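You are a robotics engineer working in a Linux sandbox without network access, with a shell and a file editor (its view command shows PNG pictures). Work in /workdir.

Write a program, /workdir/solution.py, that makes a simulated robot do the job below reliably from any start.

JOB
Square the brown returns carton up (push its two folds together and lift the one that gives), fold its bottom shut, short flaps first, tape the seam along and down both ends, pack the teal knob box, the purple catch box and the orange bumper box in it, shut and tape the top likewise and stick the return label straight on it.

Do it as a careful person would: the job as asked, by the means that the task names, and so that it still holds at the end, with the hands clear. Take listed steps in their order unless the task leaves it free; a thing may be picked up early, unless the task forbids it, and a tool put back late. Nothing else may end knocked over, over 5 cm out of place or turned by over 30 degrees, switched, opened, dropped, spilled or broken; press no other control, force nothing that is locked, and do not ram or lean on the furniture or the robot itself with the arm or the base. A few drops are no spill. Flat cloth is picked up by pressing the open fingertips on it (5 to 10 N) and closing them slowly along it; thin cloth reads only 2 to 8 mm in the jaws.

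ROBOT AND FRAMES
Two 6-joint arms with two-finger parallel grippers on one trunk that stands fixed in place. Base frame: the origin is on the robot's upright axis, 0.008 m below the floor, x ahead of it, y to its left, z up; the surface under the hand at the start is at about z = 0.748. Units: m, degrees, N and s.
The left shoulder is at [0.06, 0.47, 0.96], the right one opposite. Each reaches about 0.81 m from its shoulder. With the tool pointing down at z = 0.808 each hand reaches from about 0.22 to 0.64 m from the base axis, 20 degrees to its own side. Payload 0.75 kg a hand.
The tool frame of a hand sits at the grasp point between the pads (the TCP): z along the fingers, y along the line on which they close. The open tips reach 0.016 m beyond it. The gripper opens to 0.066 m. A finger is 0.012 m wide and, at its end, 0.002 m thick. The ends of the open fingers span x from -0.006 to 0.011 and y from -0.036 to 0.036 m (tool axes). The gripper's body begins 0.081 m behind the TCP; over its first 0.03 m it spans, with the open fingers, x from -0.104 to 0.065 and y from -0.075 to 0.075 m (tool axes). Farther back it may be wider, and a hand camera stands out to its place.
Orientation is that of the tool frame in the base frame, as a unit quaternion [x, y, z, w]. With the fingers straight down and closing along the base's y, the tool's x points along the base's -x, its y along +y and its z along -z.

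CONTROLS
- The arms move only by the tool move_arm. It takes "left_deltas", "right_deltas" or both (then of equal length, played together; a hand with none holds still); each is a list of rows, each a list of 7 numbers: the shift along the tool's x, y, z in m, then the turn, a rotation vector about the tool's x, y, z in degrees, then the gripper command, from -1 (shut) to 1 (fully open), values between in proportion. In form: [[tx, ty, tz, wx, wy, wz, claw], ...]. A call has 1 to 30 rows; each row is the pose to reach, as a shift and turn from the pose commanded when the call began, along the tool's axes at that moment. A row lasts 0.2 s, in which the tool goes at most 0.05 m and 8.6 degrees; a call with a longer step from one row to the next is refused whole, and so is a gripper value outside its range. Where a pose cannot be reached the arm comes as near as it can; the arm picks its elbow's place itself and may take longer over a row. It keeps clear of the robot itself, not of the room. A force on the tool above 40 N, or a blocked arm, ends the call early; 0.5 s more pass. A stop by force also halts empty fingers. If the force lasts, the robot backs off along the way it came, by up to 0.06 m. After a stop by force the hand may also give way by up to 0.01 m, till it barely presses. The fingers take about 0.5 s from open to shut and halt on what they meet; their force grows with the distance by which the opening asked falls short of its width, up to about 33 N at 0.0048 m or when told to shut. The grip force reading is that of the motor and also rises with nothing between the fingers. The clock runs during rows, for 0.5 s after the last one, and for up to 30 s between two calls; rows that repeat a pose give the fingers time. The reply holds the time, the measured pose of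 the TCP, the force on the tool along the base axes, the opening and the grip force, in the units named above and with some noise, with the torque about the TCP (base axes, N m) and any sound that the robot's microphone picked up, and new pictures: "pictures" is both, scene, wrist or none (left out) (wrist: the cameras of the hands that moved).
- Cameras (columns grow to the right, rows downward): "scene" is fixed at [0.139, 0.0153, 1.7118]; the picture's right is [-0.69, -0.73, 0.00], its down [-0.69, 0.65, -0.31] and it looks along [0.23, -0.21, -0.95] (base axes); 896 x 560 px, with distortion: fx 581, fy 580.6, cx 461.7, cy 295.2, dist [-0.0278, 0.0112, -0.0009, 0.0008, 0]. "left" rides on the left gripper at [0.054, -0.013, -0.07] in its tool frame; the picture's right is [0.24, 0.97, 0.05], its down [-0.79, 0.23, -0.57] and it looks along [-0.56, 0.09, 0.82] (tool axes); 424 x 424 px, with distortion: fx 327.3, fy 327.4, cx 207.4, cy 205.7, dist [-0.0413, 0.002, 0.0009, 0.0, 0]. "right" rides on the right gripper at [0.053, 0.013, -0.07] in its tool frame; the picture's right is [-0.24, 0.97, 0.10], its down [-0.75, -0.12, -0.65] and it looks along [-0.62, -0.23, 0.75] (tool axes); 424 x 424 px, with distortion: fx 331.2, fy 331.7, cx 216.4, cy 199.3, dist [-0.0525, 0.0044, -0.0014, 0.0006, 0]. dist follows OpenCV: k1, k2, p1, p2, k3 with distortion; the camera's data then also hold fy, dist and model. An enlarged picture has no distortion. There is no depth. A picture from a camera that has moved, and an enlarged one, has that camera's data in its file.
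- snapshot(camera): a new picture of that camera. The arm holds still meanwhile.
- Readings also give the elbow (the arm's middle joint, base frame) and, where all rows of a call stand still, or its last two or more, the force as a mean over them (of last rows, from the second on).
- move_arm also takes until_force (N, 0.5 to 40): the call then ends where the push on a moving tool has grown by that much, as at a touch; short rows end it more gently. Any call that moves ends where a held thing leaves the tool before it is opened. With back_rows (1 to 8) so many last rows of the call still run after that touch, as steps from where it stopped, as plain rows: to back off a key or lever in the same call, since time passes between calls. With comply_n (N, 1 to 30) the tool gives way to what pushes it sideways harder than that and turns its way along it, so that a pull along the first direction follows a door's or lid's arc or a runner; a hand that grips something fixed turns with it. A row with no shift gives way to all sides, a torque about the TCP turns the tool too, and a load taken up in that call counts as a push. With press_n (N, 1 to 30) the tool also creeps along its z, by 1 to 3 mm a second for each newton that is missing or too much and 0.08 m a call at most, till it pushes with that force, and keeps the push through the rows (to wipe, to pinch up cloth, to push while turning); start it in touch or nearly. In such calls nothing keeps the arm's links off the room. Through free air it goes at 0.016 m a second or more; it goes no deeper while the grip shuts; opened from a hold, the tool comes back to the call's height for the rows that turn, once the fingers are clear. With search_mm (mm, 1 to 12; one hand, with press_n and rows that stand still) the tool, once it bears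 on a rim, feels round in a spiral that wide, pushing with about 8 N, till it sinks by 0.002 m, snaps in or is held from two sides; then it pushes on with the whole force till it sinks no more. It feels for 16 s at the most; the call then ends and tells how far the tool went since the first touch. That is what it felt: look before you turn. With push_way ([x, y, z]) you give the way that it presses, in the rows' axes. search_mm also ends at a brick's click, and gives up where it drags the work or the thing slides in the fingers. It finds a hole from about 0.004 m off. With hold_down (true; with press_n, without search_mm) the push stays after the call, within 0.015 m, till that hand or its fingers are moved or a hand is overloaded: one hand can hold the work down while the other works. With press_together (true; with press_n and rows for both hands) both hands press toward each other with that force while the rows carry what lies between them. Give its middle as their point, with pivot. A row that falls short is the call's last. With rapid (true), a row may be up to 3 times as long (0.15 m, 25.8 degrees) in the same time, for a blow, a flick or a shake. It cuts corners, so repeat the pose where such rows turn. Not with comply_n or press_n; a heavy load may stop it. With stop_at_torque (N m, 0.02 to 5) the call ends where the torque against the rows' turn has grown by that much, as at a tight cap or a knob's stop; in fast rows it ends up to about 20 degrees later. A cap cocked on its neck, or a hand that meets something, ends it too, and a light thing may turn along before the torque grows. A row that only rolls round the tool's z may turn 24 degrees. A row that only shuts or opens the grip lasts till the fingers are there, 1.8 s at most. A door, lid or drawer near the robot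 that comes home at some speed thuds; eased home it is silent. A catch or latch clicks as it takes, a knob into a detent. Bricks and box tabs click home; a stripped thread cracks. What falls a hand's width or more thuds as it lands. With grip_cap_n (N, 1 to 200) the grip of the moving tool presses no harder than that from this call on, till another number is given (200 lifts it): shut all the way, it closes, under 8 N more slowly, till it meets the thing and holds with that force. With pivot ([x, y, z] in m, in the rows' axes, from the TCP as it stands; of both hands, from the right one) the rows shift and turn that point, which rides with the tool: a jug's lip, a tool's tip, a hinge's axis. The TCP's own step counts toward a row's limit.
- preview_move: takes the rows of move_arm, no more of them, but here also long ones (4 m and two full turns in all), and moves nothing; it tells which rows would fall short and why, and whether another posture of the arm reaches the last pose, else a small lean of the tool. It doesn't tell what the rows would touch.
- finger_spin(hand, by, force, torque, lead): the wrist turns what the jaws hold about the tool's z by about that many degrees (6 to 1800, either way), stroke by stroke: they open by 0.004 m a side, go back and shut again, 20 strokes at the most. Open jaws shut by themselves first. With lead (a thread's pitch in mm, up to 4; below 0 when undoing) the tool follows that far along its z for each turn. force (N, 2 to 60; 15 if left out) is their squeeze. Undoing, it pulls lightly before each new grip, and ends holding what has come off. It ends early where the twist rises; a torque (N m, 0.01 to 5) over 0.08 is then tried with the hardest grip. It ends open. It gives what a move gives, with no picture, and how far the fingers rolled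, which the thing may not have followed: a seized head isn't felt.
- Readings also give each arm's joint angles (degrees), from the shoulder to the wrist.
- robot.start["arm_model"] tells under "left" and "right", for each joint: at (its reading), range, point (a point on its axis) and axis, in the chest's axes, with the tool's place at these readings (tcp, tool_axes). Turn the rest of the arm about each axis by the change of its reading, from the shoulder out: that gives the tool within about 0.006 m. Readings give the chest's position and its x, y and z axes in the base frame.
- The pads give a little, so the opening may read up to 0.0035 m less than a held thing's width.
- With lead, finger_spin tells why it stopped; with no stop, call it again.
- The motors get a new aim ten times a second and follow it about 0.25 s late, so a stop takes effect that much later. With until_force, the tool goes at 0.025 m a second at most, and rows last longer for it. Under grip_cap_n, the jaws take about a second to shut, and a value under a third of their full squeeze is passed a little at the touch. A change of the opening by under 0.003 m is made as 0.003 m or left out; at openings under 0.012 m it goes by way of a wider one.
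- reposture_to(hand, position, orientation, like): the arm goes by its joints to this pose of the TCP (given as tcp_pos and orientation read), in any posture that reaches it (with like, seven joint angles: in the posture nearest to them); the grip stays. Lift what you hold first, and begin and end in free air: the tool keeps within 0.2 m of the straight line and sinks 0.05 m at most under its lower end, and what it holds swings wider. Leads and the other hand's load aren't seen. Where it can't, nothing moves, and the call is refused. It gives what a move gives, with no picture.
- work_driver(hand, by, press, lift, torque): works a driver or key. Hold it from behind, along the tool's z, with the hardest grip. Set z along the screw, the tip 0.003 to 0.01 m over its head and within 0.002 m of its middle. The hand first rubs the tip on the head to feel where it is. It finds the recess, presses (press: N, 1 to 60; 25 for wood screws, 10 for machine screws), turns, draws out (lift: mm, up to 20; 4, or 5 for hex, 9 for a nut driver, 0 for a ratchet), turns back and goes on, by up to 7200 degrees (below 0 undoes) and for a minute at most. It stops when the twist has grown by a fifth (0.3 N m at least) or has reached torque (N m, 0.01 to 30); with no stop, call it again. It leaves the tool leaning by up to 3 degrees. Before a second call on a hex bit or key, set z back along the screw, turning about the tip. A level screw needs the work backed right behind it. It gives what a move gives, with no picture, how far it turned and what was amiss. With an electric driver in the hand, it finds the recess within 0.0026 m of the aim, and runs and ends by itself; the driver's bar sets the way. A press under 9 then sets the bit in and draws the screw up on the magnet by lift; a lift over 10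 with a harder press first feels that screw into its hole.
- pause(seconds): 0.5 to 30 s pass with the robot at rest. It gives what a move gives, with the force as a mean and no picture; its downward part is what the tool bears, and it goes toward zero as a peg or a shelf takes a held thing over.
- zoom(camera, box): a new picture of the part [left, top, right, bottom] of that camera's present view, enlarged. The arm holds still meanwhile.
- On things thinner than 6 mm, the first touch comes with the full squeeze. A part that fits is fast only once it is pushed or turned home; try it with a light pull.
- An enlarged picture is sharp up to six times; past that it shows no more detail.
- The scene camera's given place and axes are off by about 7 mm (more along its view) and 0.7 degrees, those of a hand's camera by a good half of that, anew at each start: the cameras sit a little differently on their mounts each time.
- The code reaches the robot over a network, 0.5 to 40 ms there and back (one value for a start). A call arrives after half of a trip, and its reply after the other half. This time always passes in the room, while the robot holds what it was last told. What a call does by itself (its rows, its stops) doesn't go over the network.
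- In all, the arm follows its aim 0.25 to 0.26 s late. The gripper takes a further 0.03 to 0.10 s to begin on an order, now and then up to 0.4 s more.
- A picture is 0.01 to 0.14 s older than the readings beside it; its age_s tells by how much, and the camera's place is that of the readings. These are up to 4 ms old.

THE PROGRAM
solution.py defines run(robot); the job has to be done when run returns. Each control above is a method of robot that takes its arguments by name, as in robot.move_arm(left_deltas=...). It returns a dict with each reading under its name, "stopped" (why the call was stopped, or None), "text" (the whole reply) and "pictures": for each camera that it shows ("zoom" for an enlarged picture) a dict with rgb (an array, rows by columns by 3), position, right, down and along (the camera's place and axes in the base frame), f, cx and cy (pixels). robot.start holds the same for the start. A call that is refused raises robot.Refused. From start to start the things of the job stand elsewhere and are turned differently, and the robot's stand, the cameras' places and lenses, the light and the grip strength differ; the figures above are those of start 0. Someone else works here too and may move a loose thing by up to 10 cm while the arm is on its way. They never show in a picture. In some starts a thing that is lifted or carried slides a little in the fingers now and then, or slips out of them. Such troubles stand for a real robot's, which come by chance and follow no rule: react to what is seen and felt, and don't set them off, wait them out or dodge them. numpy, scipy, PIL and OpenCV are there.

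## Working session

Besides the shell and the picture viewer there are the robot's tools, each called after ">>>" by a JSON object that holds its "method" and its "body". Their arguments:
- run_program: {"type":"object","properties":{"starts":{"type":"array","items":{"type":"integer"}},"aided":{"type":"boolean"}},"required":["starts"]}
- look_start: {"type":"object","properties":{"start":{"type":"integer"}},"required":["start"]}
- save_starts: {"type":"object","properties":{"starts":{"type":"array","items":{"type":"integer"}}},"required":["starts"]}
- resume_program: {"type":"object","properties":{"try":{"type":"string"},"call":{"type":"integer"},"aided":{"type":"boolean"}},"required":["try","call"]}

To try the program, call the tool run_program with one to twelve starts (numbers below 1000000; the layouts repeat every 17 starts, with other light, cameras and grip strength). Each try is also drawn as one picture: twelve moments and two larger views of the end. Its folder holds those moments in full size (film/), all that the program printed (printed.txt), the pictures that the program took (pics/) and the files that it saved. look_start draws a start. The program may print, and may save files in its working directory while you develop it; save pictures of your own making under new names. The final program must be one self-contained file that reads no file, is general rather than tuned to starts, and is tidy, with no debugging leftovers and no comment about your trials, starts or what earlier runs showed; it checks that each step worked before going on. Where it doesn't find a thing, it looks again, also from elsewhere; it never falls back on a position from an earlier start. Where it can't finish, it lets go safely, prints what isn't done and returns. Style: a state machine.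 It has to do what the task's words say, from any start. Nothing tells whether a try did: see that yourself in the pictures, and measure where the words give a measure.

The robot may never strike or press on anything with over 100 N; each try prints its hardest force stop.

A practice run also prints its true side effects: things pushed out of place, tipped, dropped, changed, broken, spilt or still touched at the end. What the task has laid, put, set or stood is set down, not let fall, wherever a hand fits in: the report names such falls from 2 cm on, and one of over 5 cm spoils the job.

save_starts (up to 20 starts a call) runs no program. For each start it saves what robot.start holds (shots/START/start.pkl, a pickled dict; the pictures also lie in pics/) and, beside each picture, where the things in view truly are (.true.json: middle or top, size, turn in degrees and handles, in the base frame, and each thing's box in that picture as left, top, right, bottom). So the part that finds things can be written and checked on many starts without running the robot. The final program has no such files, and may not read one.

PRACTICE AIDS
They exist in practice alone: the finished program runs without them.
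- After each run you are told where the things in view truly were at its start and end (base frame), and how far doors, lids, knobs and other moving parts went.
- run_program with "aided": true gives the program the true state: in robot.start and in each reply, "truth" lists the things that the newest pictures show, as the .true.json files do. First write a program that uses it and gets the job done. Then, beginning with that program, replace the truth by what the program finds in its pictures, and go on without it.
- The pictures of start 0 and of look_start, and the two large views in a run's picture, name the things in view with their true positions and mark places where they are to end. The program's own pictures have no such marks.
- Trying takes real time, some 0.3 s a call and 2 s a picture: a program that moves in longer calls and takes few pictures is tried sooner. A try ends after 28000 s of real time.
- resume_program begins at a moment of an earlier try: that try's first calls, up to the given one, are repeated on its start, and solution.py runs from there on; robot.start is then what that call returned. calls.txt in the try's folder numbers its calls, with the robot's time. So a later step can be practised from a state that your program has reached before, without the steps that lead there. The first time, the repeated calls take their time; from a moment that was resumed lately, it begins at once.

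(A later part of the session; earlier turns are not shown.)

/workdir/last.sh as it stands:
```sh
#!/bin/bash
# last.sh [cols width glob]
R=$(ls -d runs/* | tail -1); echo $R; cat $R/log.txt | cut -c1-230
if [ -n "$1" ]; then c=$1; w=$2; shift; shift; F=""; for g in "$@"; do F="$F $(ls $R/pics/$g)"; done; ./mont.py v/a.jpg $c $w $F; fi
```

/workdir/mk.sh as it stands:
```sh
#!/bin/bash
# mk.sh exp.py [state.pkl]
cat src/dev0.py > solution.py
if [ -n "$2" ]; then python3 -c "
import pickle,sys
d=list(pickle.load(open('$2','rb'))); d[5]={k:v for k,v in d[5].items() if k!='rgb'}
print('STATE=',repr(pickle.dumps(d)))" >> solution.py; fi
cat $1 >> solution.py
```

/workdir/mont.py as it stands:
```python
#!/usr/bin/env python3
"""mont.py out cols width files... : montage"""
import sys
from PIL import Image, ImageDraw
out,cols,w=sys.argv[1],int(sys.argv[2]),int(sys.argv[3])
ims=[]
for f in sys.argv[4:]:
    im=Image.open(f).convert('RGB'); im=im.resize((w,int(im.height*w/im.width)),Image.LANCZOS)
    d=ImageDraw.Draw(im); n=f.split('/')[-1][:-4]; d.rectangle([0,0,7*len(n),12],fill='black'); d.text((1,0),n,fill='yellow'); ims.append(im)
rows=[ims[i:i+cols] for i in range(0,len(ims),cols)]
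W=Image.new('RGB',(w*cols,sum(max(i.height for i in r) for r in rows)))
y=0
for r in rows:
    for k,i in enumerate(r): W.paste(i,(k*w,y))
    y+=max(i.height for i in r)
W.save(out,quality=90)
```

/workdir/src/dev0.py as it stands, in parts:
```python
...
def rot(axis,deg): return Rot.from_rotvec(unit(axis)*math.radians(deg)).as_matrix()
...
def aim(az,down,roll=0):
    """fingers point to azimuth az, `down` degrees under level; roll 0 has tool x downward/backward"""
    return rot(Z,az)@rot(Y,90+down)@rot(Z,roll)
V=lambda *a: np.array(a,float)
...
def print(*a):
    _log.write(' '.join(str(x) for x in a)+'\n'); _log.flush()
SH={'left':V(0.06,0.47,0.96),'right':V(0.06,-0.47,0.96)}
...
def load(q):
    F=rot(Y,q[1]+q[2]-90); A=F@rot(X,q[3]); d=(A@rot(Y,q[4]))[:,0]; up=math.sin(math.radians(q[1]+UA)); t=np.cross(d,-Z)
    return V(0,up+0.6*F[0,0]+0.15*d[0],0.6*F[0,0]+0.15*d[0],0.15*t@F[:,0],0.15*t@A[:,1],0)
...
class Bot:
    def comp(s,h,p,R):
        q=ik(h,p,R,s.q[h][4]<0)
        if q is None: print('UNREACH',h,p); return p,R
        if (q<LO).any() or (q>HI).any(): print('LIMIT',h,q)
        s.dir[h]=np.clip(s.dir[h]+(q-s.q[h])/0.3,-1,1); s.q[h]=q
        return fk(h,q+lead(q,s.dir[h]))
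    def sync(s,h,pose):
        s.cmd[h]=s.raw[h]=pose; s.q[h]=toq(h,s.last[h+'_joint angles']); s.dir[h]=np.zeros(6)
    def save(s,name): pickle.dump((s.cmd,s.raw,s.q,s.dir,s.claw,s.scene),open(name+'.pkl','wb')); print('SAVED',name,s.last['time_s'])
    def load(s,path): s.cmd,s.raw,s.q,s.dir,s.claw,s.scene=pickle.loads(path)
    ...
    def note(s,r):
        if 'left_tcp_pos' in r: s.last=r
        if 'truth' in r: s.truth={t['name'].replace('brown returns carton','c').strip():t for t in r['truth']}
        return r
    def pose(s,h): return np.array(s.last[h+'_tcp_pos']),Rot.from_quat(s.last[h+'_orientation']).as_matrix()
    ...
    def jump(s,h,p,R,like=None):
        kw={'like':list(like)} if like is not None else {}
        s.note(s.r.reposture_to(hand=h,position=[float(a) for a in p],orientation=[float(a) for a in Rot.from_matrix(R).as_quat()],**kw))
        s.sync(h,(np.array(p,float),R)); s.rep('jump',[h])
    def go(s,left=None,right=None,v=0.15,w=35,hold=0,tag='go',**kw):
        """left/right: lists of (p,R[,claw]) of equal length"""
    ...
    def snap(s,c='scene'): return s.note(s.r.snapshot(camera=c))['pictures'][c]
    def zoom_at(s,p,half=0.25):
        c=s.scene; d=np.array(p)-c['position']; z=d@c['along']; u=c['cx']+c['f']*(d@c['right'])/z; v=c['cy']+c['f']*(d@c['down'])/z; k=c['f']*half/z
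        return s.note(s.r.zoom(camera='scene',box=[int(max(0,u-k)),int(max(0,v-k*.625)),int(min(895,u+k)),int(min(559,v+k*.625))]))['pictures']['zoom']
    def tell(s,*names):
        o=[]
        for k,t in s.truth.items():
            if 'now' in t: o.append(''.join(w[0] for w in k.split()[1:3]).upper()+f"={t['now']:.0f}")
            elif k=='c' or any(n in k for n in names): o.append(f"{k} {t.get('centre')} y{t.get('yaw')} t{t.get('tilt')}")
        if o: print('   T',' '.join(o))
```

View /workdir/v/a.jpg

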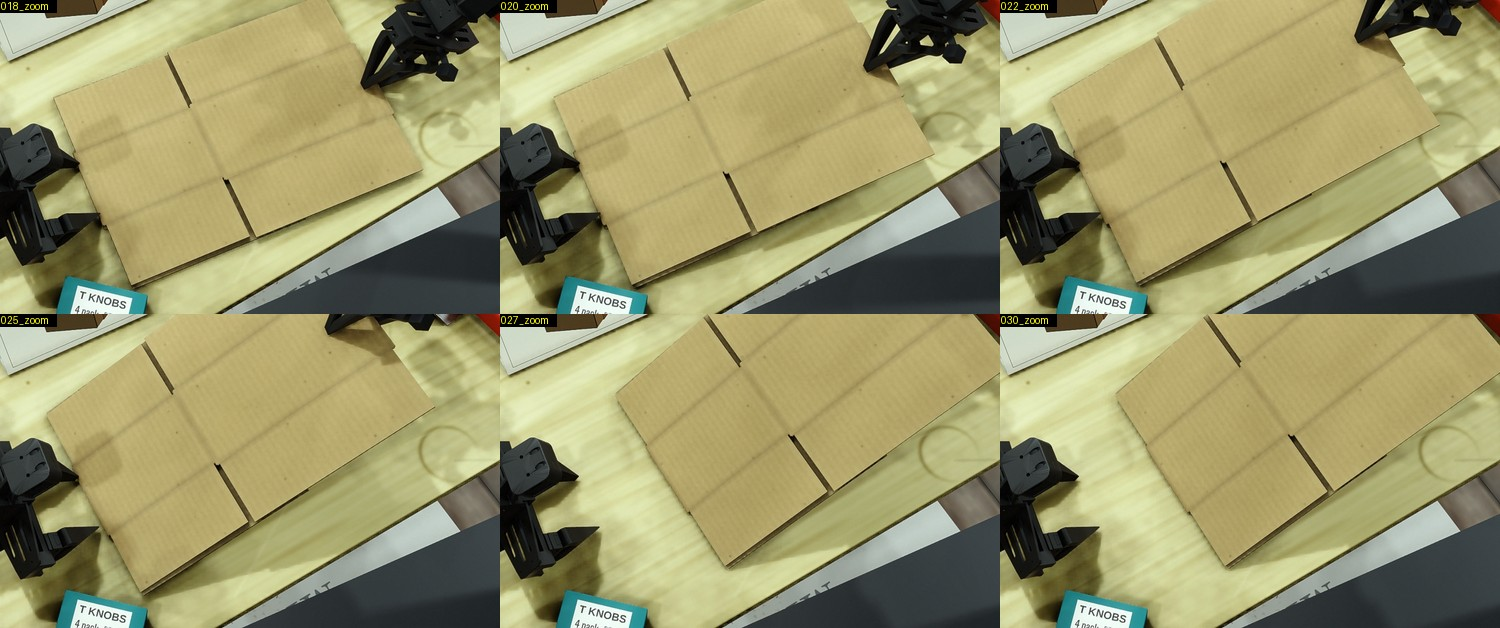

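```bash
cd /workdir; head -13 runs/008_start2/calls.txt | tail -4; cat > exp/e4.py <<'EOF'
def run(robot):
    b=Bot(robot); b.load(STATE); zt=0.743
    b.jump('left',*b.pose('left')); b.jump('right',*b.pose('right'))
    c=V(0.382,-0.025,zt); az=-91; u=rot(Z,az)@X; A=c-0.11*u; C=c+0.26*u; B=c+0.11*u; m=c+0.075*u
    RL=aim(az,70,-90); RR=aim(az+180,70,90)
    tip=lambda p,R: (p-0.016*R[:,2]-0.034*R[:,1]*np.sign(-R[2,1]),R,1)
    b.quiet=True
    b.go(left=tip(A-0.012*u+0.08*Z,RL),right=tip(C+0.012*u+0.08*Z,RR))
    b.go(left=tip(A-0.012*u+0.001*Z,RL),right=tip(C+0.012*u+0.004*Z,RR),v=0.06,hold=2); b.quiet=False
    for d,h in ((0.004,0),(0.010,0.005),(0.012,0.015),(0.016,0.025),(0.020,0.04),(0.025,0.06)):
        b.go(left=tip(A+d*u+0.001*Z,RL),right=tip(C+d*u*-1+(0.004+h)*Z,RR),v=0.03,hold=2)
        b.zoom_at(m,0.3); b.tell()
    b.save('s1')
EOF
./mk.sh exp/e4.py runs/008_start2/s1.pkl
```

```text
10 18.5 s move_arm
11 20.4 s move_arm
12 24.0 s move_arm
13 26.3 s move_arm
```

>>> {"method": "resume_program", "body": {"try": "runs/008_start2", "call": 11, "aided": true}}

```text
start 2: the program ran to its end; ended at 35 s after 16 calls; force stops 0; side effects: w carton is still touched; w carton right is still touched; w carton left is still touched; picture: runs/009_start2/film.png
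truly, at the start (base frame, m): brown returns carton middle [0.443, 0.002, 0.745], turned -88.0 degrees; teal knob box middle [0.247, 0.131, 0.761], turned -127.0 degrees; brown returns carton inside top [0.398, 0.0, 0.822], turned -88.0 degrees; purple catch box middle [0.381, 0.179, 0.76], turned -142.0 degrees; orange bumper box middle [0.232, 0.265, 0.758], turned 21.0 degrees; return label middle [0.503, 0.23, 0.818], turned -66.0 degrees; door panel middle [0.395, 0.372, 0.758], turned 7.0 degrees; brown returns carton back bottom flap middle [0.359, -0.151, 0.754], turned to 0.0 degrees (shut 90.0, open 0.0); label feeder middle [0.527, 0.24, 0.781], turned -66.0 degrees; press-in hinge middle [0.521, 0.408, 0.779], turned -41.0 degrees; brown returns carton front bottom flap middle [0.354, -0.001, 0.745], turned to 0.0 degrees (shut 90.0, open 0.0); brown returns carton back wall middle [0.448, -0.148, 0.754], turned to 178.0 degrees (shut 90.0, open 0.0); brown returns carton left bottom flap middle [0.357, 0.034, 0.752], turned to 0.0 degrees (shut 90.0, open 0.0); door panel middle [0.252, 0.357, 0.758], turned 10.0 degrees; plain stile middle [0.342, 0.469, 0.753], turned -172.0 degrees; brown returns carton left wall middle [0.441, 0.037, 0.752], turned to 2.0 degrees (shut 90.0, open 0.0)
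truly, at the end (base frame, m): brown returns carton middle [0.39, -0.026, 0.763], turned -91.0 degrees; teal knob box middle [0.247, 0.131, 0.761], turned -127.0 degrees; brown returns carton inside top [0.346, -0.013, 0.838], turned -91.0 degrees; purple catch box middle [0.344, 0.28, 0.76], turned -180.0 degrees; orange bumper box middle [0.232, 0.265, 0.758], turned 21.0 degrees; return label middle [0.503, 0.23, 0.818], turned -66.0 degrees; brown returns carton left wall middle [0.391, 0.009, 0.763], turned to 2.0 degrees (shut 90.0, open 0.0); brown returns carton back wall middle [0.388, -0.173, 0.796], turned to 178.0 degrees (shut 90.0, open 0.0); brown returns carton left top flap middle [0.476, 0.008, 0.763], turned to 0.0 degrees (shut 90.0, open 0.0); brown returns carton left bottom flap middle [0.306, 0.011, 0.763], turned to 0.0 degrees (shut 90.0, open 0.0); brown returns carton front top flap middle [0.479, -0.028, 0.763], turned to 0.0 degrees (shut 90.0, open 0.0); brown returns carton front bottom flap middle [0.301, -0.025, 0.763], turned to 0.0 degrees (shut 90.0, open 0.0); brown returns carton back bottom flap middle [0.299, -0.171, 0.796], turned to 0.0 degrees (shut 90.0, open 0.0); brown returns carton back top flap middle [0.477, -0.174, 0.796], turned to 0.0 degrees (shut 90.0, open 0.0); red tape gun middle [0.47, -0.429, 0.772], turned 14.0 degrees; label feeder middle [0.527, 0.24, 0.781], turned -66.0 degrees
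truly, parts that move: brown returns carton back bottom flap turns from 90 (shut) to 0 (open) degrees: 0 at the start, 0 to 0 on the way, 0 at the end; brown returns carton front bottom flap turns from 90 (shut) to 0 (open) degrees: 0 at the start, 0 to 0 on the way, 0 at the end; brown returns carton back wall turns from 90 (shut) to 0 (open) degrees: 178 at the start, 178 to 178 on the way, 178 at the end; brown returns carton left bottom flap turns from 90 (shut) to 0 (open) degrees: 0 at the start, 0 to 0 on the way, 0 at the end; brown returns carton left wall turns from 90 (shut) to 0 (open) degrees: 2 at the start, 2 to 2 on the way, 2 at the end; brown returns carton left top flap turns from 90 (shut) to 0 (open) degrees: 0 at the start, 0 to 0 on the way, 0 at the end; brown returns carton front top flap turns from 90 (shut) to 0 (open) degrees: 0 at the start, 0 to 0 on the way, 0 at the end; brown returns carton back top flap turns from 90 (shut) to 0 (open) degrees: 0 at the start, 0 to 0 on the way, 0 at the end
```

```bash
cd /workdir; ./last.sh 3 500 '*_zoom.png'
```

```text
runs/009_start2
21.2 jump l p[0.344 0.277 0.891] e[ 0  0 -1] r0.2 F[0 0 3] w66
22.0 jump r p[ 0.362 -0.309  0.862] e[-1  0 -2] r0.3 F[-1  0  3] w20
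27.9 go l p[0.387 0.06  0.772] e[4 5 1] r1.1 F[-9 12  8] w66
27.9 go r p[ 0.379 -0.257  0.771] e[ 1 -3 -2] r0.5 F[-6 -5  3] w66
   T c [0.383, -0.023, 0.745] y-91.0 t0 LW=2 BW=178 LT=0 LB=0 BB=0 FT=0 BT=0 FB=0
29.3 go l p[0.388 0.058 0.772] e[ 5 10  1] r1.6 F[-10  15   9] w66
29.3 go r p[ 0.379 -0.257  0.775] e[ 1 -9 -4] r1.1 F[ 0 -5 -7] w66
   T c [0.384, -0.024, 0.746] y-91.0 t1 LW=2 BW=178 LT=0 LB=0 BB=0 FT=0 BT=0 FB=0
30.6 go l p[0.389 0.058 0.772] e[ 5 12  1] r1.9 F[-12  18  11] w66
30.6 go r p[ 0.382 -0.257  0.786] e[  3 -10  -2] r1.1 F[ 0 -6 -8] w66
   T c [0.384, -0.024, 0.749] y-91.0 t2 LW=2 BW=178 LT=0 LB=0 FT=0 BB=0 BT=0 FB=0
32.0 go l p[0.39  0.057 0.771] e[ 7 15  1] r2.6 F[-14  22  16] w66
32.0 go r p[ 0.384 -0.257  0.796] e[  6 -14  -2] r1.2 F[  0 -10  -7] w66
   T c [0.386, -0.024, 0.752] y-91.0 t4 LW=2 BW=178 LT=0 LB=0 FT=0 BB=0 FB=0 BT=0
33.6 go l p[0.393 0.055 0.771] e[10 17  1] r2.9 F[-14  23  16] w66
33.6 go r p[ 0.385 -0.257  0.811] e[  6 -18  -3] r1.6 F[ 0 -9 -7] w66
   T c [0.388, -0.025, 0.757] y-91.0 t6 LW=2 BW=178 LT=0 LB=0 FT=0 FB=0 BB=0 BT=0
35.3 go l p[0.395 0.053 0.771] e[12 20  0] r3.1 F[-16  26  20] w66
35.3 go r p[ 0.387 -0.255  0.831] e[  8 -22  -3] r1.9 F[  2 -11  -6] w66
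   T c [0.39, -0.026, 0.763] y-91.0 t9 LW=2 BW=178 LT=0 LB=0 FT=0 FB=0 BB=0 BT=0
SAVED s1 35.3
```

```bash
cd /workdir; cat > exp/e4.py <<'EOF'
def run(robot):
    b=Bot(robot); b.load(STATE); zt=0.743; b.quiet=True
    b.jump('left',*b.pose('left')); b.jump('right',*b.pose('right'))
    c=V(0.382,-0.025,zt); az=-91; u=rot(Z,az)@X; A=c-0.11*u; C=c+0.26*u; B=c+0.11*u; m=c+0.075*u
    RL=aim(az,55,-90); RR=aim(az+180,50,90)
    tip=lambda p,R: (p-0.016*R[:,2]+0.002*R[:,1]*np.sign(-R[2,1]),R,-1)
    b.go(left=tip(A-0.012*u+0.08*Z,RL),right=tip(C+0.012*u+0.08*Z,RR))
    b.go(left=tip(A-0.012*u-0.003*Z,RL),right=tip(C+0.012*u-0.004*Z,RR),v=0.06,hold=2)
    dz=b.pose('right')[0][2]-tip(C+0.0026*Z,RR)[0][2]; print('dz',dz)
    for hh in (0.0087,0.0105,0.007):
        b.quiet=True
        b.go(left=tip(A-0.008*u+0.004*Z,RL),right=tip(C+0.012*u+(hh+dz)*Z,RR),v=0.03,hold=1)
        b.quiet=False
        for d,h in ((0.004,0),(0.022,0.012),(0.026,0.03)):
            b.go(left=tip(A+d*u+0.002*Z,RL),right=tip(C-d*u+(hh+dz+h)*Z,RR),v=0.03,hold=2)
            if h==0: robot.zoom(camera='right',box=[110,100,300,290]); robot.zoom(camera='left',box=[110,100,300,290])
            b.note(robot.snapshot(camera='right')); b.tell()
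        if b.truth.get('c right wall',{'now':2})['now']>2.5: break
        b.quiet=True
        b.go(left=tip(A-0.004*u+0.002*Z,RL),right=tip(C+0.002*u+(hh+dz)*Z,RR),v=0.03,hold=1)
    b.save('s1')
EOF
./mk.sh exp/e4.py runs/008_start2/s1.pkl
```

```text
(no output)
```

>>> {"method": "resume_program", "body": {"try": "runs/008_start2", "call": 11, "aided": true}}

```text
start 2: the program ran to its end; ended at 33 s after 13 calls; force stops 1, the hardest at 40 N; side effects: w carton is still touched; w carton right is still touched; w carton back is still touched; picture: runs/010_start2/film.png
truly, at the start (base frame, m): brown returns carton middle [0.443, 0.002, 0.745], turned -88.0 degrees; teal knob box middle [0.247, 0.131, 0.761], turned -127.0 degrees; brown returns carton inside top [0.398, 0.0, 0.822], turned -88.0 degrees; purple catch box middle [0.381, 0.179, 0.76], turned -142.0 degrees; orange bumper box middle [0.232, 0.265, 0.758], turned 21.0 degrees; return label middle [0.503, 0.23, 0.818], turned -66.0 degrees; door panel middle [0.395, 0.372, 0.758], turned 7.0 degrees; brown returns carton back bottom flap middle [0.359, -0.151, 0.754], turned to 0.0 degrees (shut 90.0, open 0.0); label feeder middle [0.527, 0.24, 0.781], turned -66.0 degrees; press-in hinge middle [0.521, 0.408, 0.779], turned -41.0 degrees; brown returns carton front bottom flap middle [0.354, -0.001, 0.745], turned to 0.0 degrees (shut 90.0, open 0.0); brown returns carton back wall middle [0.448, -0.148, 0.754], turned to 178.0 degrees (shut 90.0, open 0.0); brown returns carton left bottom flap middle [0.357, 0.034, 0.752], turned to 0.0 degrees (shut 90.0, open 0.0); door panel middle [0.252, 0.357, 0.758], turned 10.0 degrees; plain stile middle [0.342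, 0.469, 0.753], turned -172.0 degrees; brown returns carton left wall middle [0.441, 0.037, 0.752], turned to 2.0 degrees (shut 90.0, open 0.0)
truly, at the end (base frame, m): brown returns carton middle [0.4, -0.028, 0.75], turned -94.0 degrees; teal knob box middle [0.247, 0.131, 0.761], turned -127.0 degrees; brown returns carton inside top [0.356, -0.022, 0.827], turned -94.0 degrees; purple catch box middle [0.344, 0.28, 0.76], turned -180.0 degrees; orange bumper box middle [0.232, 0.265, 0.758], turned 21.0 degrees; return label middle [0.503, 0.23, 0.818], turned -66.0 degrees; brown returns carton left wall middle [0.402, 0.007, 0.759], turned to 5.1 degrees (shut 90.0, open 0.0); brown returns carton right wall middle [0.387, -0.213, 0.766], turned to 5.1 degrees (shut 90.0, open 0.0); brown returns carton left bottom flap middle [0.318, 0.013, 0.759], turned to 0.0 degrees (shut 90.0, open 0.0); brown returns carton left top flap middle [0.487, 0.001, 0.759], turned to 0.0 degrees (shut 90.0, open 0.0); brown returns carton back wall middle [0.39, -0.176, 0.775], turned to 174.9 degrees (shut 90.0, open 0.0); brown returns carton back top flap middle [0.478, -0.183, 0.775], turned to 0.0 degrees (shut 90.0, open 0.0); brown returns carton front bottom flap middle [0.311, -0.022, 0.75], turned to 0.0 degrees (shut 90.0, open 0.0); brown returns carton front top flap middle [0.489, -0.035, 0.75], turned to 0.0 degrees (shut 90.0, open 0.0); brown returns carton back bottom flap middle [0.301, -0.17, 0.775], turned to 0.0 degrees (shut 90.0, open 0.0); red tape gun middle [0.47, -0.429, 0.772], turned 14.0 degrees
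truly, parts that move: brown returns carton back bottom flap turns from 90 (shut) to 0 (open) degrees: 0 at the start, 0 to 0 on the way, 0 at the end; brown returns carton front bottom flap turns from 90 (shut) to 0 (open) degrees: 0 at the start, 0 to 0 on the way, 0 at the end; brown returns carton back wall turns from 90 (shut) to 0 (open) degrees: 178 at the start, 174.9 to 178 on the way, 174.9 at the end; brown returns carton left bottom flap turns from 90 (shut) to 0 (open) degrees: 0 at the start, 0 to 0 on the way, 0 at the end; brown returns carton left wall turns from 90 (shut) to 0 (open) degrees: 2 at the start, 2 to 5.1 on the way, 5.1 at the end; brown returns carton back top flap turns from 90 (shut) to 0 (open) degrees: 0 at the start, 0 to 0 on the way, 0 at the end; brown returns carton left top flap turns from 90 (shut) to 0 (open) degrees: 0 at the start, 0 to 0 on the way, 0 at the end; brown returns carton front top flap turns from 90 (shut) to 0 (open) degrees: 0 at the start, 0 to 0 on the way, 0 at the end
```

```bash
cd /workdir; ./last.sh 6 280 '*_zoom.png'
```

```text
runs/010_start2
dz -0.0009711358705305484
28.9 go l p[0.388 0.096 0.759] e[4 5 2] r0.3 F[-7 10 10] w0
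28.9 go r p[ 0.381 -0.299  0.761] e[ 3 -7  0] r1.1 F[-3 -6  1] w0
   T c [0.384, -0.026, 0.745] y-92.0 t0 LW=2 RW=2 LB=0 BW=178 LT=0 RB=-0 FB=0 BT=0 FT=0 BB=0
30.8 go l p[0.404 0.093 0.759] e[20 19  2] r2.1 F[-6 19 17] w0
30.8 go r p[ 0.39  -0.301  0.77 ] e[ 12 -27  -4] r4.1 F[ -1 -15  -6] w0
   T c [0.397, -0.029, 0.745] y-93.0 t0 LW=4 RW=4 LB=0 BW=176 LT=0 BT=0 FB=0 FT=0 BB=0
33.0 go l p[0.408 0.094 0.759] e[25 24  2] r2.6 F[-2  1  3] w0
33.0 go r p[ 0.39  -0.299  0.79 ] e[ 12 -29  -1] r3.5 F[-1  0 -1] w0
   !! {'stopped': 'stopped in row 6 (left hand): the force on the tool passed its limit at 40 N (the readings are from after the stop); the commanded pose is now the measured one', 'stopped in row 6 (left hand)': 'the force on the
   T c [0.4, -0.028, 0.75] y-94.0 t3 LW=5 RW=5 LB=0 LT=0 BW=175 BT=0 FB=0 FT=0 BB=0
SAVED s1 33.0
```

View /workdir/v/a.jpg

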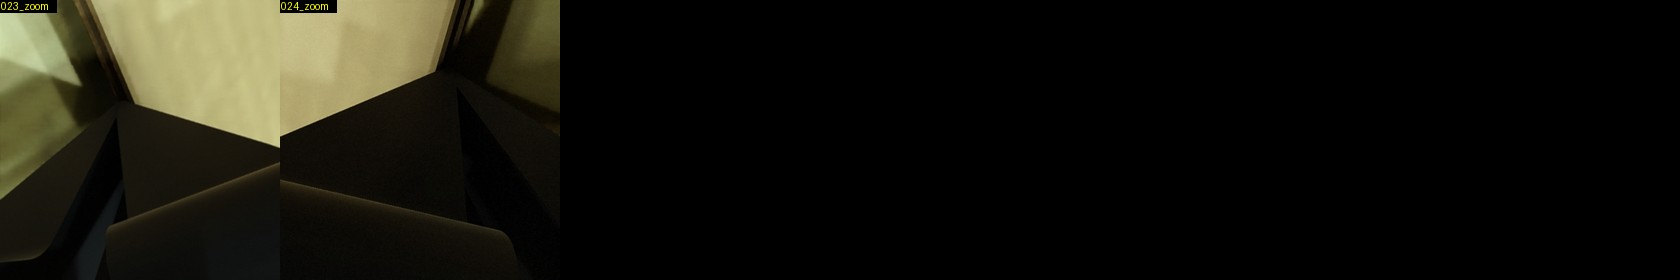

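```bash
cd /workdir; tail -1 runs/010_start2/calls.txt; cat > exp/e5.py <<'EOF'
def run(robot):
    b=Bot(robot); b.load(STATE); zt=0.743
    az=-94; u=rot(Z,az)@X; m=V(0.39,-0.09,0.8)
    pl,RL=b.pose('left'); pr,RR=b.pose('right')
    arc=lambda t: 0.15*(math.cos(math.radians(t))*u+math.sin(math.radians(t))*Z)
    for t,d in ((12,0.012),(18,0.016),(25,0.018),(35,0.018),(50,0.014),(70,0.008),(90,0.004)):
        b.go(left=(pl+d*u-0.6*d*X,RL),right=(pr-arc(8)-0.008*Z+arc(t)-d*u-0.4*d*X,RR),v=0.04,hold=2,pictures='wrist'); b.tell()
        if t>40: b.zoom_at(m,0.3); b.tell()
    b.save('s1')
    p,R=b.cmd['right']
    b.go(right=(p+0.1*u+0.02*Z,RR),v=0.05,hold=3)
    b.zoom_at(m,0.3); b.tell()
    robot.pause(seconds=5)
    b.snap(); b.tell(); b.save('s3')
EOF
./mk.sh exp/e5.py runs/010_start2/s1.pkl
```

```text
24 33.0 s snapshot
```

>>> {"method": "resume_program", "body": {"try": "runs/010_start2", "call": 23, "aided": true}}

```text
start 2: the program ran to its end; ended at 55 s after 14 calls; force stops 1, the hardest at 40 N; side effects: the hand isn't clear of w carton; picture: runs/011_start2/film.png
truly, at the start (base frame, m): brown returns carton middle [0.443, 0.002, 0.745], turned -88.0 degrees; teal knob box middle [0.247, 0.131, 0.761], turned -127.0 degrees; brown returns carton inside top [0.398, 0.0, 0.822], turned -88.0 degrees; purple catch box middle [0.381, 0.179, 0.76], turned -142.0 degrees; orange bumper box middle [0.232, 0.265, 0.758], turned 21.0 degrees; return label middle [0.503, 0.23, 0.818], turned -66.0 degrees; door panel middle [0.395, 0.372, 0.758], turned 7.0 degrees; brown returns carton back bottom flap middle [0.359, -0.151, 0.754], turned to 0.0 degrees (shut 90.0, open 0.0); label feeder middle [0.527, 0.24,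 0.781], turned -66.0 degrees; press-in hinge middle [0.521, 0.408, 0.779], turned -41.0 degrees; brown returns carton front bottom flap middle [0.354, -0.001, 0.745], turned to 0.0 degrees (shut 90.0, open 0.0); brown returns carton back wall middle [0.448, -0.148, 0.754], turned to 178.0 degrees (shut 90.0, open 0.0); brown returns carton left bottom flap middle [0.357, 0.034, 0.752], turned to 0.0 degrees (shut 90.0, open 0.0); door panel middle [0.252, 0.357, 0.758], turned 10.0 degrees; plain stile middle [0.342, 0.469, 0.753], turned -172.0 degrees; brown returns carton left wall middle [0.441, 0.037, 0.752], turned to 2.0 degrees (shut 90.0, open 0.0)
truly, at the end (base frame, m): brown returns carton middle [0.4, -0.034, 0.745], turned -94.0 degrees; teal knob box middle [0.247, 0.131, 0.761], turned -127.0 degrees; brown returns carton inside top [0.356, -0.031, 0.822], turned -94.0 degrees; purple catch box middle [0.344, 0.28, 0.76], turned -180.0 degrees; orange bumper box middle [0.232, 0.265, 0.758], turned 21.0 degrees; return label middle [0.503, 0.23, 0.818], turned -66.0 degrees; brown returns carton left wall middle [0.404, 0.013, 0.789], turned to 32.3 degrees (shut 90.0, open 0.0); brown returns carton left bottom flap middle [0.319, 0.02, 0.789], turned to 0.0 degrees (shut 90.0, open 0.0); brown returns carton left top flap middle [0.488, 0.007, 0.789], turned to 0.0 degrees (shut 90.0, open 0.0); brown returns carton back wall middle [0.391, -0.16, 0.829], turned to 147.7 degrees (shut 90.0, open 0.0); brown returns carton front bottom flap middle [0.312, -0.027, 0.745], turned to 0.4 degrees (shut 90.0, open 0.0); brown returns carton right wall middle [0.387, -0.208, 0.786], turned to 32.3 degrees (shut 90.0, open 0.0); brown returns carton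 front top flap middle [0.489, -0.041, 0.745], turned to 0.0 degrees (shut 90.0, open 0.0); brown returns carton back top flap middle [0.479, -0.167, 0.829], turned to 0.0 degrees (shut 90.0, open 0.0); brown returns carton back bottom flap middle [0.302, -0.154, 0.829], turned to 0.0 degrees (shut 90.0, open 0.0); brown returns carton right bottom flap middle [0.303, -0.202, 0.785], turned to -0.0 degrees (shut 90.0, open 0.0)
truly, parts that move: brown returns carton back bottom flap turns from 90 (shut) to 0 (open) degrees: 0 at the start, 0 to 0 on the way, 0 at the end; brown returns carton front bottom flap turns from 90 (shut) to 0 (open) degrees: 0 at the start, 0 to 0.4 on the way, 0.4 at the end; brown returns carton back wall turns from 90 (shut) to 0 (open) degrees: 178 at the start, 89.3 to 178 on the way, 147.7 at the end; brown returns carton left bottom flap turns from 90 (shut) to 0 (open) degrees: 0 at the start, 0 to 0 on the way, 0 at the end; brown returns carton left wall turns from 90 (shut) to 0 (open) degrees: 2 at the start, 2 to 90.7 on the way, 32.3 at the end; brown returns carton back top flap turns from 90 (shut) to 0 (open) degrees: 0 at the start, 0 to 0 on the way, 0 at the end; brown returns carton left top flap turns from 90 (shut) to 0 (open) degrees: 0 at the start, 0 to 0 on the way, 0 at the end; brown returns carton front top flap turns from 90 (shut) to 0 (open) degrees: 0 at the start, 0 to 0 on the way, 0 at the end
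```

```bash
cd /workdir; ./last.sh 4 450 '*_zoom.png'
```

```text
runs/011_start2
34.3 go l p[0.411 0.094 0.759] e[11 12  0] r1.6 F[-2  8 -1] w0
34.3 go r p[ 0.394 -0.299  0.797] e[  9 -13   4] r2.2 F[ 8 -7 -5] w0
   T c [0.404, -0.028, 0.752] y-94.0 t4 LW=5 RW=5 LB=0 LT=0 BW=175 FB=0 BT=0 FT=0 BB=0
35.9 go l p[0.412 0.094 0.76 ] e[15 16  0] r2.3 F[-3 13  0] w0
35.9 go r p[ 0.395 -0.296  0.81 ] e[ 10 -18   3] r2.6 F[  2 -10  -6] w0
   T c [0.405, -0.029, 0.75] y-94.0 t3 LW=13 RW=13 LB=0 LT=0 BW=167 BT=0 FB=0 FT=0 BB=0
37.4 go l p[0.415 0.094 0.759] e[18 18  0] r2.7 F[-2 11 -1] w0
37.4 go r p[ 0.395 -0.283  0.831] e[ 10 -14   6] r2.0 F[ 0 -9 -4] w0
   T c [0.406, -0.029, 0.745] y-94.0 t0 LW=28 RW=28 LB=0 LT=-0 BW=152 RB=-0 BT=-0 FB=0 FT=0 BB=0
39.1 go l p[0.416 0.095 0.76 ] e[19 19  0] r2.6 F[-3 12  1] w0
39.1 go r p[ 0.396 -0.268  0.854] e[ 11 -11   7] r2.3 F[ 2 -8 -2] w0
   T c [0.407, -0.029, 0.745] y-94.0 t0 LW=39 RW=39 LB=0 LT=-0 BW=141 RB=-0 BT=-0 FB=0 FT=0 BB=0
41.1 go l p[0.411 0.091 0.76 ] e[11 11  1] r1.8 F[-3  7 -3] w0
41.1 go r p[ 0.395 -0.24   0.884] e[ 6 -6  8] r1.5 F[ 0 -4 -2] w0
   T c [0.402, -0.034, 0.746] y-94.0 t0 LW=56 RW=56 LB=0 LT=-0 BW=124 RB=-0 BT=-0 FB=0 FT=0 BB=0
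   T c [0.402, -0.034, 0.746] y-94.0 t0 LW=56 RW=56 LB=0 LT=-0 RT=-0 BW=124 RB=-0 BT=-0 FB=0 FT=0
43.3 go l p[0.408 0.089 0.761] e[5 3 2] r0.7 F[-2  2 -4] w0
43.3 go r p[ 0.397 -0.197  0.909] e[ 3 -2  7] r1.0 F[ 0 -1 -4] w0
   T c [0.4, -0.036, 0.748] y-94.0 t0 LW=75 RW=75 LB=0 LT=-0 RT=-0 BW=105 RB=-0 BT=-0 FB=0 FT=0
   T c [0.4, -0.036, 0.748] y-94.0 t0 LW=75 RW=75 LB=0 LT=-0 RT=-0 BW=105 RB=-0 BT=-0 FB=0 FT=0
45.6 go l p[0.416 0.099 0.76 ] e[11  9  1] r1.2 F[ 6  2 -6] w0
45.6 go r p[ 0.409 -0.159  0.914] e[ 11 -11   3] r1.9 F[ -6 -11   2] w0
   T c [0.409, -0.039, 0.748] y-93.0 t0 LW=91 RW=91 LB=0 LT=-0 RT=-0 BW=89 RB=-0 BT=0 BB=0 FB=0
   T c [0.409, -0.039, 0.748] y-93.0 t0 LW=91 RW=91 LB=0 LT=-0 RT=-0 BW=89 RB=-0 BT=0 BB=0 FB=0
SAVED s1 45.6
49.0 go r p[ 0.39  -0.246  0.936] e[-2  1  4] r0.8 F[ 9  2 -2] w0
   T c [0.4, -0.034, 0.745] y-94.0 t0 LW=32 LB=0 LT=0 BW=148 FB=0 RW=32 FT=0 BT=0 BB=0 RT=-0
   T c [0.4, -0.034, 0.745] y-94.0 t0 LW=32 LB=0 LT=0 BW=148 FB=0 RW=32 FT=0 BT=0 BB=0 RT=-0
SAVED s3 49.0
```

View /workdir/v/a.jpg

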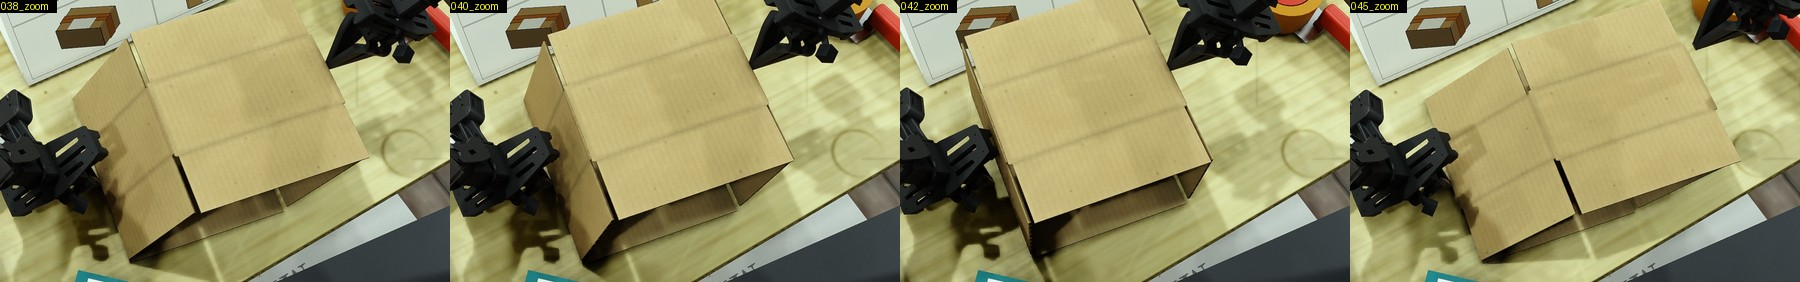

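```bash
cd /workdir; tail -1 runs/011_start2/calls.txt; cat > exp/e6.py <<'EOF'
def run(robot):
    b=Bot(robot); b.load(STATE); zt=0.743; b.quiet=True
    az=-94; u=rot(Z,az)@X; m=V(0.39,-0.09,0.8); c=V(0.4,-0.034,zt); A=c-0.11*u; B=c+0.11*u+0.0035*Z
    pl,RL=b.cmd['left']; b.go(left=(pl-0.02*u+0.12*Z,RL))
    RL=aim(az+35,41,-90); RR=aim(az+180,35,90)
    tip=lambda p,R,c=-1: (p-0.016*R[:,2],R,c)
    b.jump('left',*tip(A-0.01*u+0.1*Z,RL)[:2]); b.jump('right',*b.pose('right'))
    arc=lambda t: B+0.15*(math.cos(math.radians(t))*u+math.sin(math.radians(t))*Z)
    b.go(left=tip(A-0.01*u+0.004*Z,RL),right=tip(arc(32)+0.03*u,RR,-0.3),v=0.1)
    b.go(left=tip(A+0.002*Z,RL),right=tip(arc(32)-0.015*u-0.005*Z,RR,-0.3),v=0.04); b.quiet=False
    def sweep(ts):
        b.go(right=[tip(arc(t)-0.017*u-0.012*Z,RR,-0.3) for t in ts],v=0.06,hold=2); b.zoom_at(m,0.3); b.tell()
    sweep([45,60,75,88]); robot.pause(seconds=30); robot.pause(seconds=30); sweep([75,60,45,30,20])
    sweep([32,45,60,75,90]); b.save('s1'); sweep([97]); sweep([105]); sweep([115]); sweep([100,90,75,60,45,30])
EOF
./mk.sh exp/e6.py runs/011_start2/s3.pkl
```

```text
37 54.5 s snapshot
```

>>> {"method": "resume_program", "body": {"try": "runs/011_start2", "call": 36, "aided": true}}

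```text
start 2: the program ran to its end; ended at 146 s after 21 calls; force stops 1, the hardest at 40 N; side effects: w carton left is still touched; w return label is still touched; picture: runs/012_start2/film.png
truly, at the start (base frame, m): brown returns carton middle [0.443, 0.002, 0.745], turned -88.0 degrees; teal knob box middle [0.247, 0.131, 0.761], turned -127.0 degrees; brown returns carton inside top [0.398, 0.0, 0.822], turned -88.0 degrees; purple catch box middle [0.381, 0.179, 0.76], turned -142.0 degrees; orange bumper box middle [0.232, 0.265, 0.758], turned 21.0 degrees; return label middle [0.503, 0.23, 0.818], turned -66.0 degrees; door panel middle [0.395, 0.372, 0.758], turned 7.0 degrees; brown returns carton back bottom flap middle [0.359, -0.151, 0.754], turned to 0.0 degrees (shut 90.0, open 0.0); label feeder middle [0.527, 0.24, 0.781], turned -66.0 degrees; press-in hinge middle [0.521, 0.408, 0.779], turned -41.0 degrees; brown returns carton front bottom flap middle [0.354, -0.001, 0.745], turned to 0.0 degrees (shut 90.0, open 0.0); brown returns carton back wall middle [0.448, -0.148, 0.754], turned to 178.0 degrees (shut 90.0, open 0.0); brown returns carton left bottom flap middle [0.357, 0.034, 0.752], turned to 0.0 degrees (shut 90.0, open 0.0); door panel middle [0.252, 0.357, 0.758], turned 10.0 degrees; plain stile middle [0.342, 0.469, 0.753], turned -172.0 degrees; brown returns carton left wall middle [0.441, 0.037, 0.752], turned to 2.0 degrees (shut 90.0, open 0.0)
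truly, at the end (base frame, m): brown returns carton middle [0.401, -0.041, 0.745], turned -94.0 degrees; teal knob box middle [0.247, 0.131, 0.761], turned -127.0 degrees; brown returns carton inside top [0.357, -0.037, 0.822], turned -94.0 degrees; purple catch box middle [0.344, 0.28, 0.76], turned -180.0 degrees; orange bumper box middle [0.232, 0.265, 0.758], turned 21.0 degrees; return label middle [0.503, 0.23, 0.818], turned -66.0 degrees; brown returns carton right wall middle [0.387, -0.225, 0.756], turned to 8.5 degrees (shut 90.0, open 0.0); brown returns carton left wall middle [0.404, -0.005, 0.76], turned to 8.5 degrees (shut 90.0, open 0.0); brown returns carton back wall middle [0.39, -0.188, 0.771], turned to 171.5 degrees (shut 90.0, open 0.0); brown returns carton left bottom flap middle [0.319, 0.002, 0.76], turned to 0.0 degrees (shut 90.0, open 0.0); brown returns carton right bottom flap middle [0.302, -0.218, 0.756], turned to -0.0 degrees (shut 90.0, open 0.0); brown returns carton right top flap middle [0.472, -0.231, 0.756], turned to -0.0 degrees (shut 90.0, open 0.0); brown returns carton left top flap middle [0.489, -0.011, 0.76], turned to 0.0 degrees (shut 90.0, open 0.0); brown returns carton back bottom flap middle [0.301, -0.182, 0.771], turned to 0.0 degrees (shut 90.0, open 0.0); brown returns carton back top flap middle [0.478, -0.195, 0.771], turned to 0.0 degrees (shut 90.0, open 0.0); brown returns carton front bottom flap middle [0.313, -0.034, 0.745], turned to 0.4 degrees (shut 90.0, open 0.0)
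truly, parts that move: brown returns carton back bottom flap turns from 90 (shut) to 0 (open) degrees: 0 at the start, 0 to 0 on the way, 0 at the end; brown returns carton front bottom flap turns from 90 (shut) to 0 (open) degrees: 0 at the start, 0 to 0.4 on the way, 0.4 at the end; brown returns carton back wall turns from 90 (shut) to 0 (open) degrees: 178 at the start, 89.3 to 178 on the way, 171.5 at the end; brown returns carton left bottom flap turns from 90 (shut) to 0 (open) degrees: 0 at the start, 0 to 0 on the way, 0 at the end; brown returns carton left wall turns from 90 (shut) to 0 (open) degrees: 2 at the start, 2 to 90.7 on the way, 8.5 at the end; brown returns carton right wall turns from 90 (shut) to 0 (open) degrees: 5.1 at the start, 5.1 to 90.7 on the way, 8.5 at the end; brown returns carton left top flap turns from 90 (shut) to 0 (open) degrees: 0 at the start, 0 to 0 on the way, 0 at the end; brown returns carton back top flap turns from 90 (shut) to 0 (open) degrees: 0 at the start, 0 to 0 on the way, 0 at the end
```

```bash
cd /workdir; ./last.sh 4 450 '*_zoom.png'
```

```text
runs/012_start2
66.5 go r p[ 0.394 -0.144  0.895] e[1 1 1] r0.4 F[-4 -3  3] w23
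   T c [0.401, -0.04, 0.745] y-94.0 t0 LW=12 LB=0 LT=0 BW=168 FB=0 BB=0 FT=0 BT=0 RW=12 RB=-0
132.1 go r p[ 0.38  -0.28   0.796] e[-3  1  1] r0.9 F[-5  0  4] w23
   T c [0.401, -0.04, 0.745] y-94.0 t0 RW=9 LW=9 BW=171 RB=-0 LB=0 LT=0 BB=0 BT=0 FB=0 FT=0
136.6 go r p[ 0.391 -0.14   0.894] e[-1 -1  0] r0.2 F[-5 -4  2] w23
   T c [0.401, -0.041, 0.745] y-94.0 t0 LW=9 LB=0 LT=0 BW=171 FB=0 FT=0 BB=0 BT=0 RW=9 RB=-0
SAVED s1 136.6
138.0 go r p[ 0.394 -0.121  0.894] e[0 0 2] r0.1 F[-6 -5  3] w23
   T c [0.401, -0.041, 0.745] y-94.0 t0 LW=9 LB=0 LT=0 FB=0 BW=171 FT=0 BB=0 BT=0 RW=9 RB=-0
139.3 go r p[ 0.394 -0.1    0.889] e[-1  1  1] r0.4 F[-6 -5  3] w23
   T c [0.401, -0.041, 0.745] y-94.0 t0 LW=9 LB=0 LT=0 FB=0 BW=171 FT=0 BB=0 BT=0 RW=9 RB=-0
140.9 go r p[ 0.396 -0.076  0.88 ] e[-1  0  1] r0.4 F[-6 -5  3] w23
   T c [0.401, -0.041, 0.745] y-94.0 t0 LW=8 LB=0 LT=0 FB=0 FT=0 BW=172 BB=0 BT=0 RW=8 RB=-0
146.4 go r p[ 0.382 -0.268  0.819] e[-1  1  1] r0.3 F[1 0 3] w23
   T c [0.401, -0.041, 0.745] y-94.0 t0 RW=8 LW=8 BW=172 LB=0 RB=-0 LT=0 BB=0 BT=0 FB=0 FT=0
```

View /workdir/v/a.jpg

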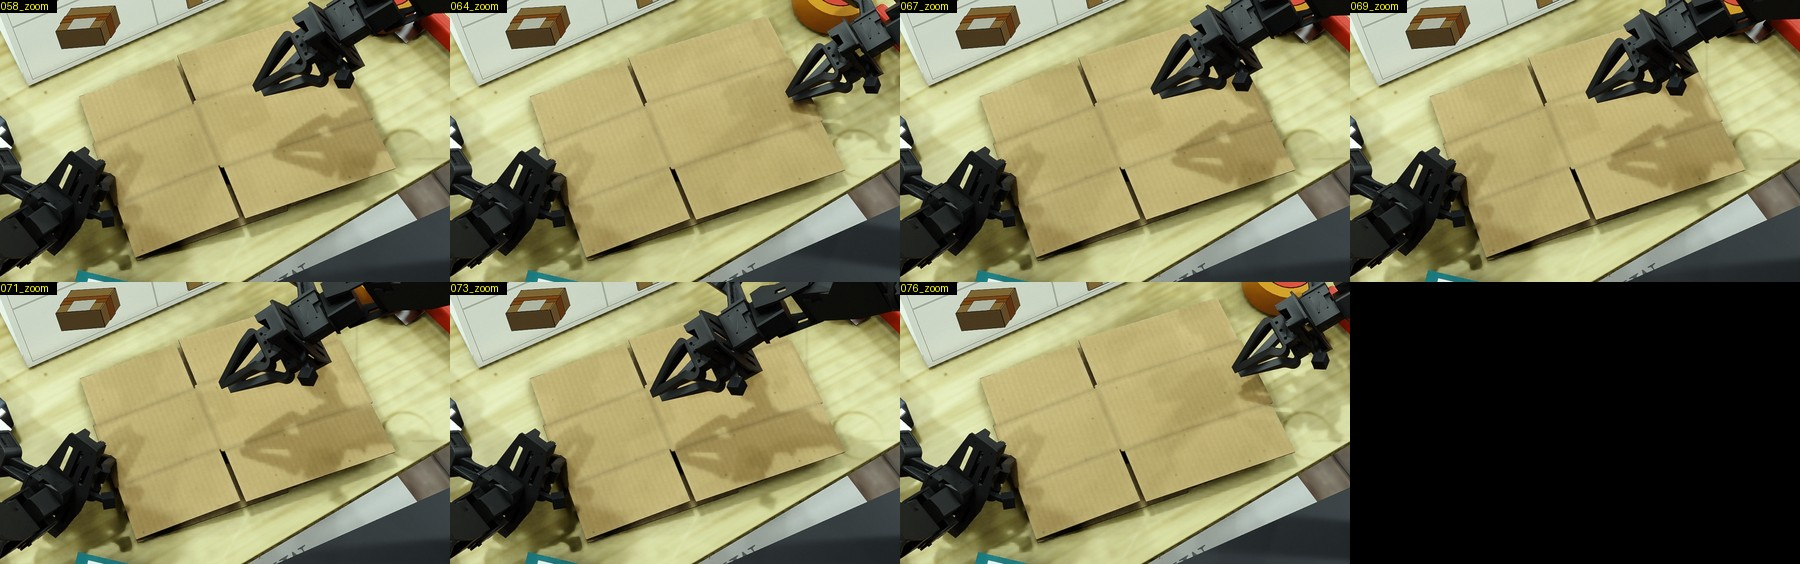

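```bash
cd /workdir; ls runs/012_start2/film; sed -n 35,43p runs/012_start2/calls.txt; ./mont.py v/a.jpg 4 450 $(ls runs/012_start2/film/* | head -8)
```

```text
00_31s.png
01_36s.png
02_41s.png
03_49s.png
04_55s.png
05_61s.png
06_66s.png
07_97s.png
08_128s.png
09_137s.png
10_146s.png
11_146s.png
35 49.0 s zoom
36 54.5 s pause
37 56.1 s move_arm
38 58.3 s reposture_to
39 59.1 s reposture_to
40 61.0 s move_arm
41 62.8 s move_arm
42 66.5 s move_arm
43 66.5 s zoom
```

View /workdir/v/a.jpg

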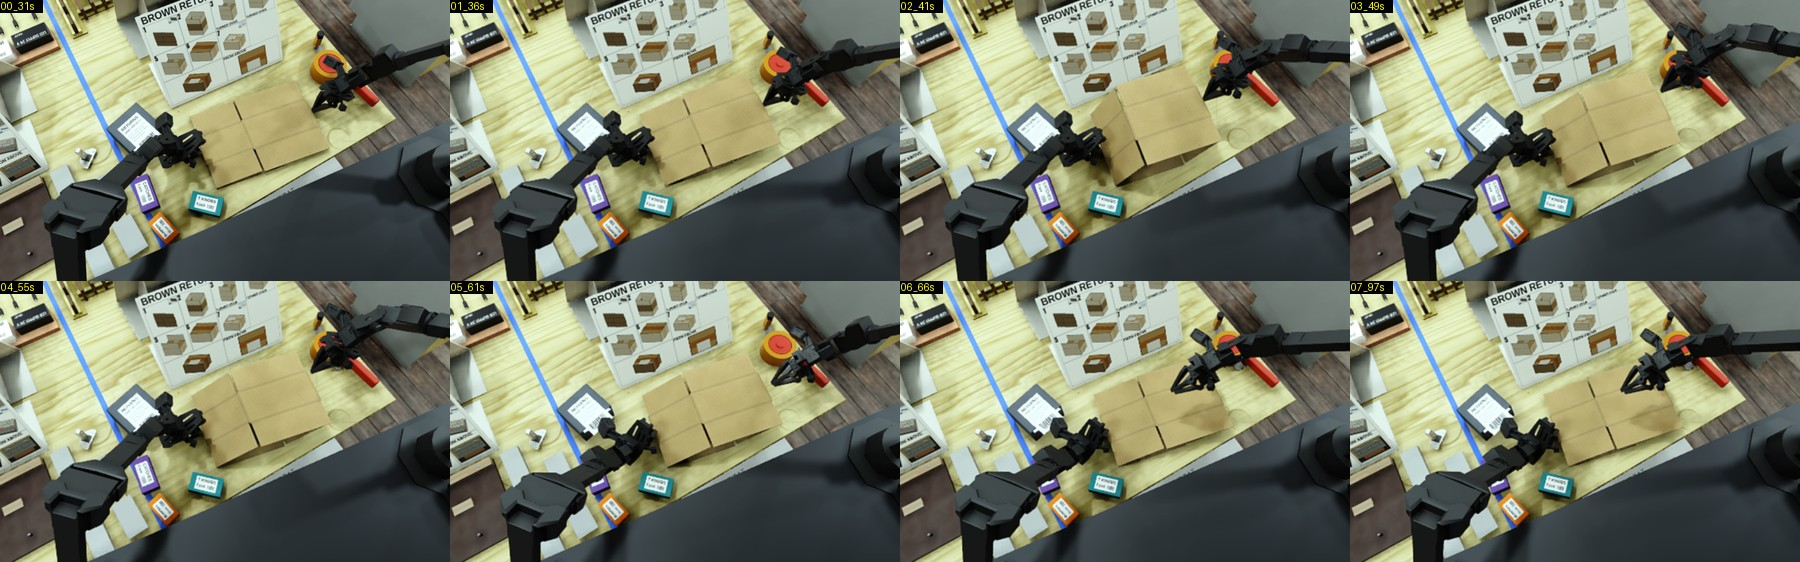

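```bash
cd /workdir; sed -n 27,30p runs/011_start2/calls.txt; cat > exp/e6.py <<'EOF'
def run(robot):
    b=Bot(robot); b.load(STATE); zt=0.743
    az=-94; u=rot(Z,az)@X; m=V(0.36,-0.13,0.8)
    pl,RL=b.cmd['left']; pr,RR=b.cmd['right']
    arc=lambda t: 0.15*(math.cos(math.radians(t))*u+math.sin(math.radians(t))*Z)
    d=0.014
    b.sync('left',(pl+d*u-0.6*d*X,RL)); b.sync('right',(pr-arc(8)-0.008*Z+arc(50)-d*u-0.4*d*X,RR))
    b.dir['right'][1:3]=-1
    for h in SH: b.raw[h]=b.comp(h,*b.cmd[h])
    sh=0.06*u-0.04*X; d=0.008
    tl=pl+0.016*RL[:,2]+d*u-0.6*d*X+sh+0.001*Z; RL=aim(az,40,-90)
    P=lambda t: (pr-arc(8)-0.013*Z+arc(t)-d*u-0.4*d*X+sh,RR)
    b.go(left=(tl-0.016*RL[:,2],RL),right=P(50),v=0.04,w=10); b.zoom_at(m,0.3); b.tell()
    def sweep(ts,pic=True):
        b.go(right=[P(t) for t in ts],v=0.06,hold=2); b.zoom_at(m,0.3); b.tell()
    sweep([60,75,85]); b.save('s1'); robot.pause(seconds=30); sweep([75,65]); sweep([55]); sweep([45])
    sweep([60,75,90,97]); sweep([107]); sweep([90,75,60,45,30])
EOF
./mk.sh exp/e6.py runs/010_start2/s1.pkl
```

```text
27 39.1 s move_arm
28 41.1 s move_arm
29 41.1 s zoom
30 43.3 s move_arm
```

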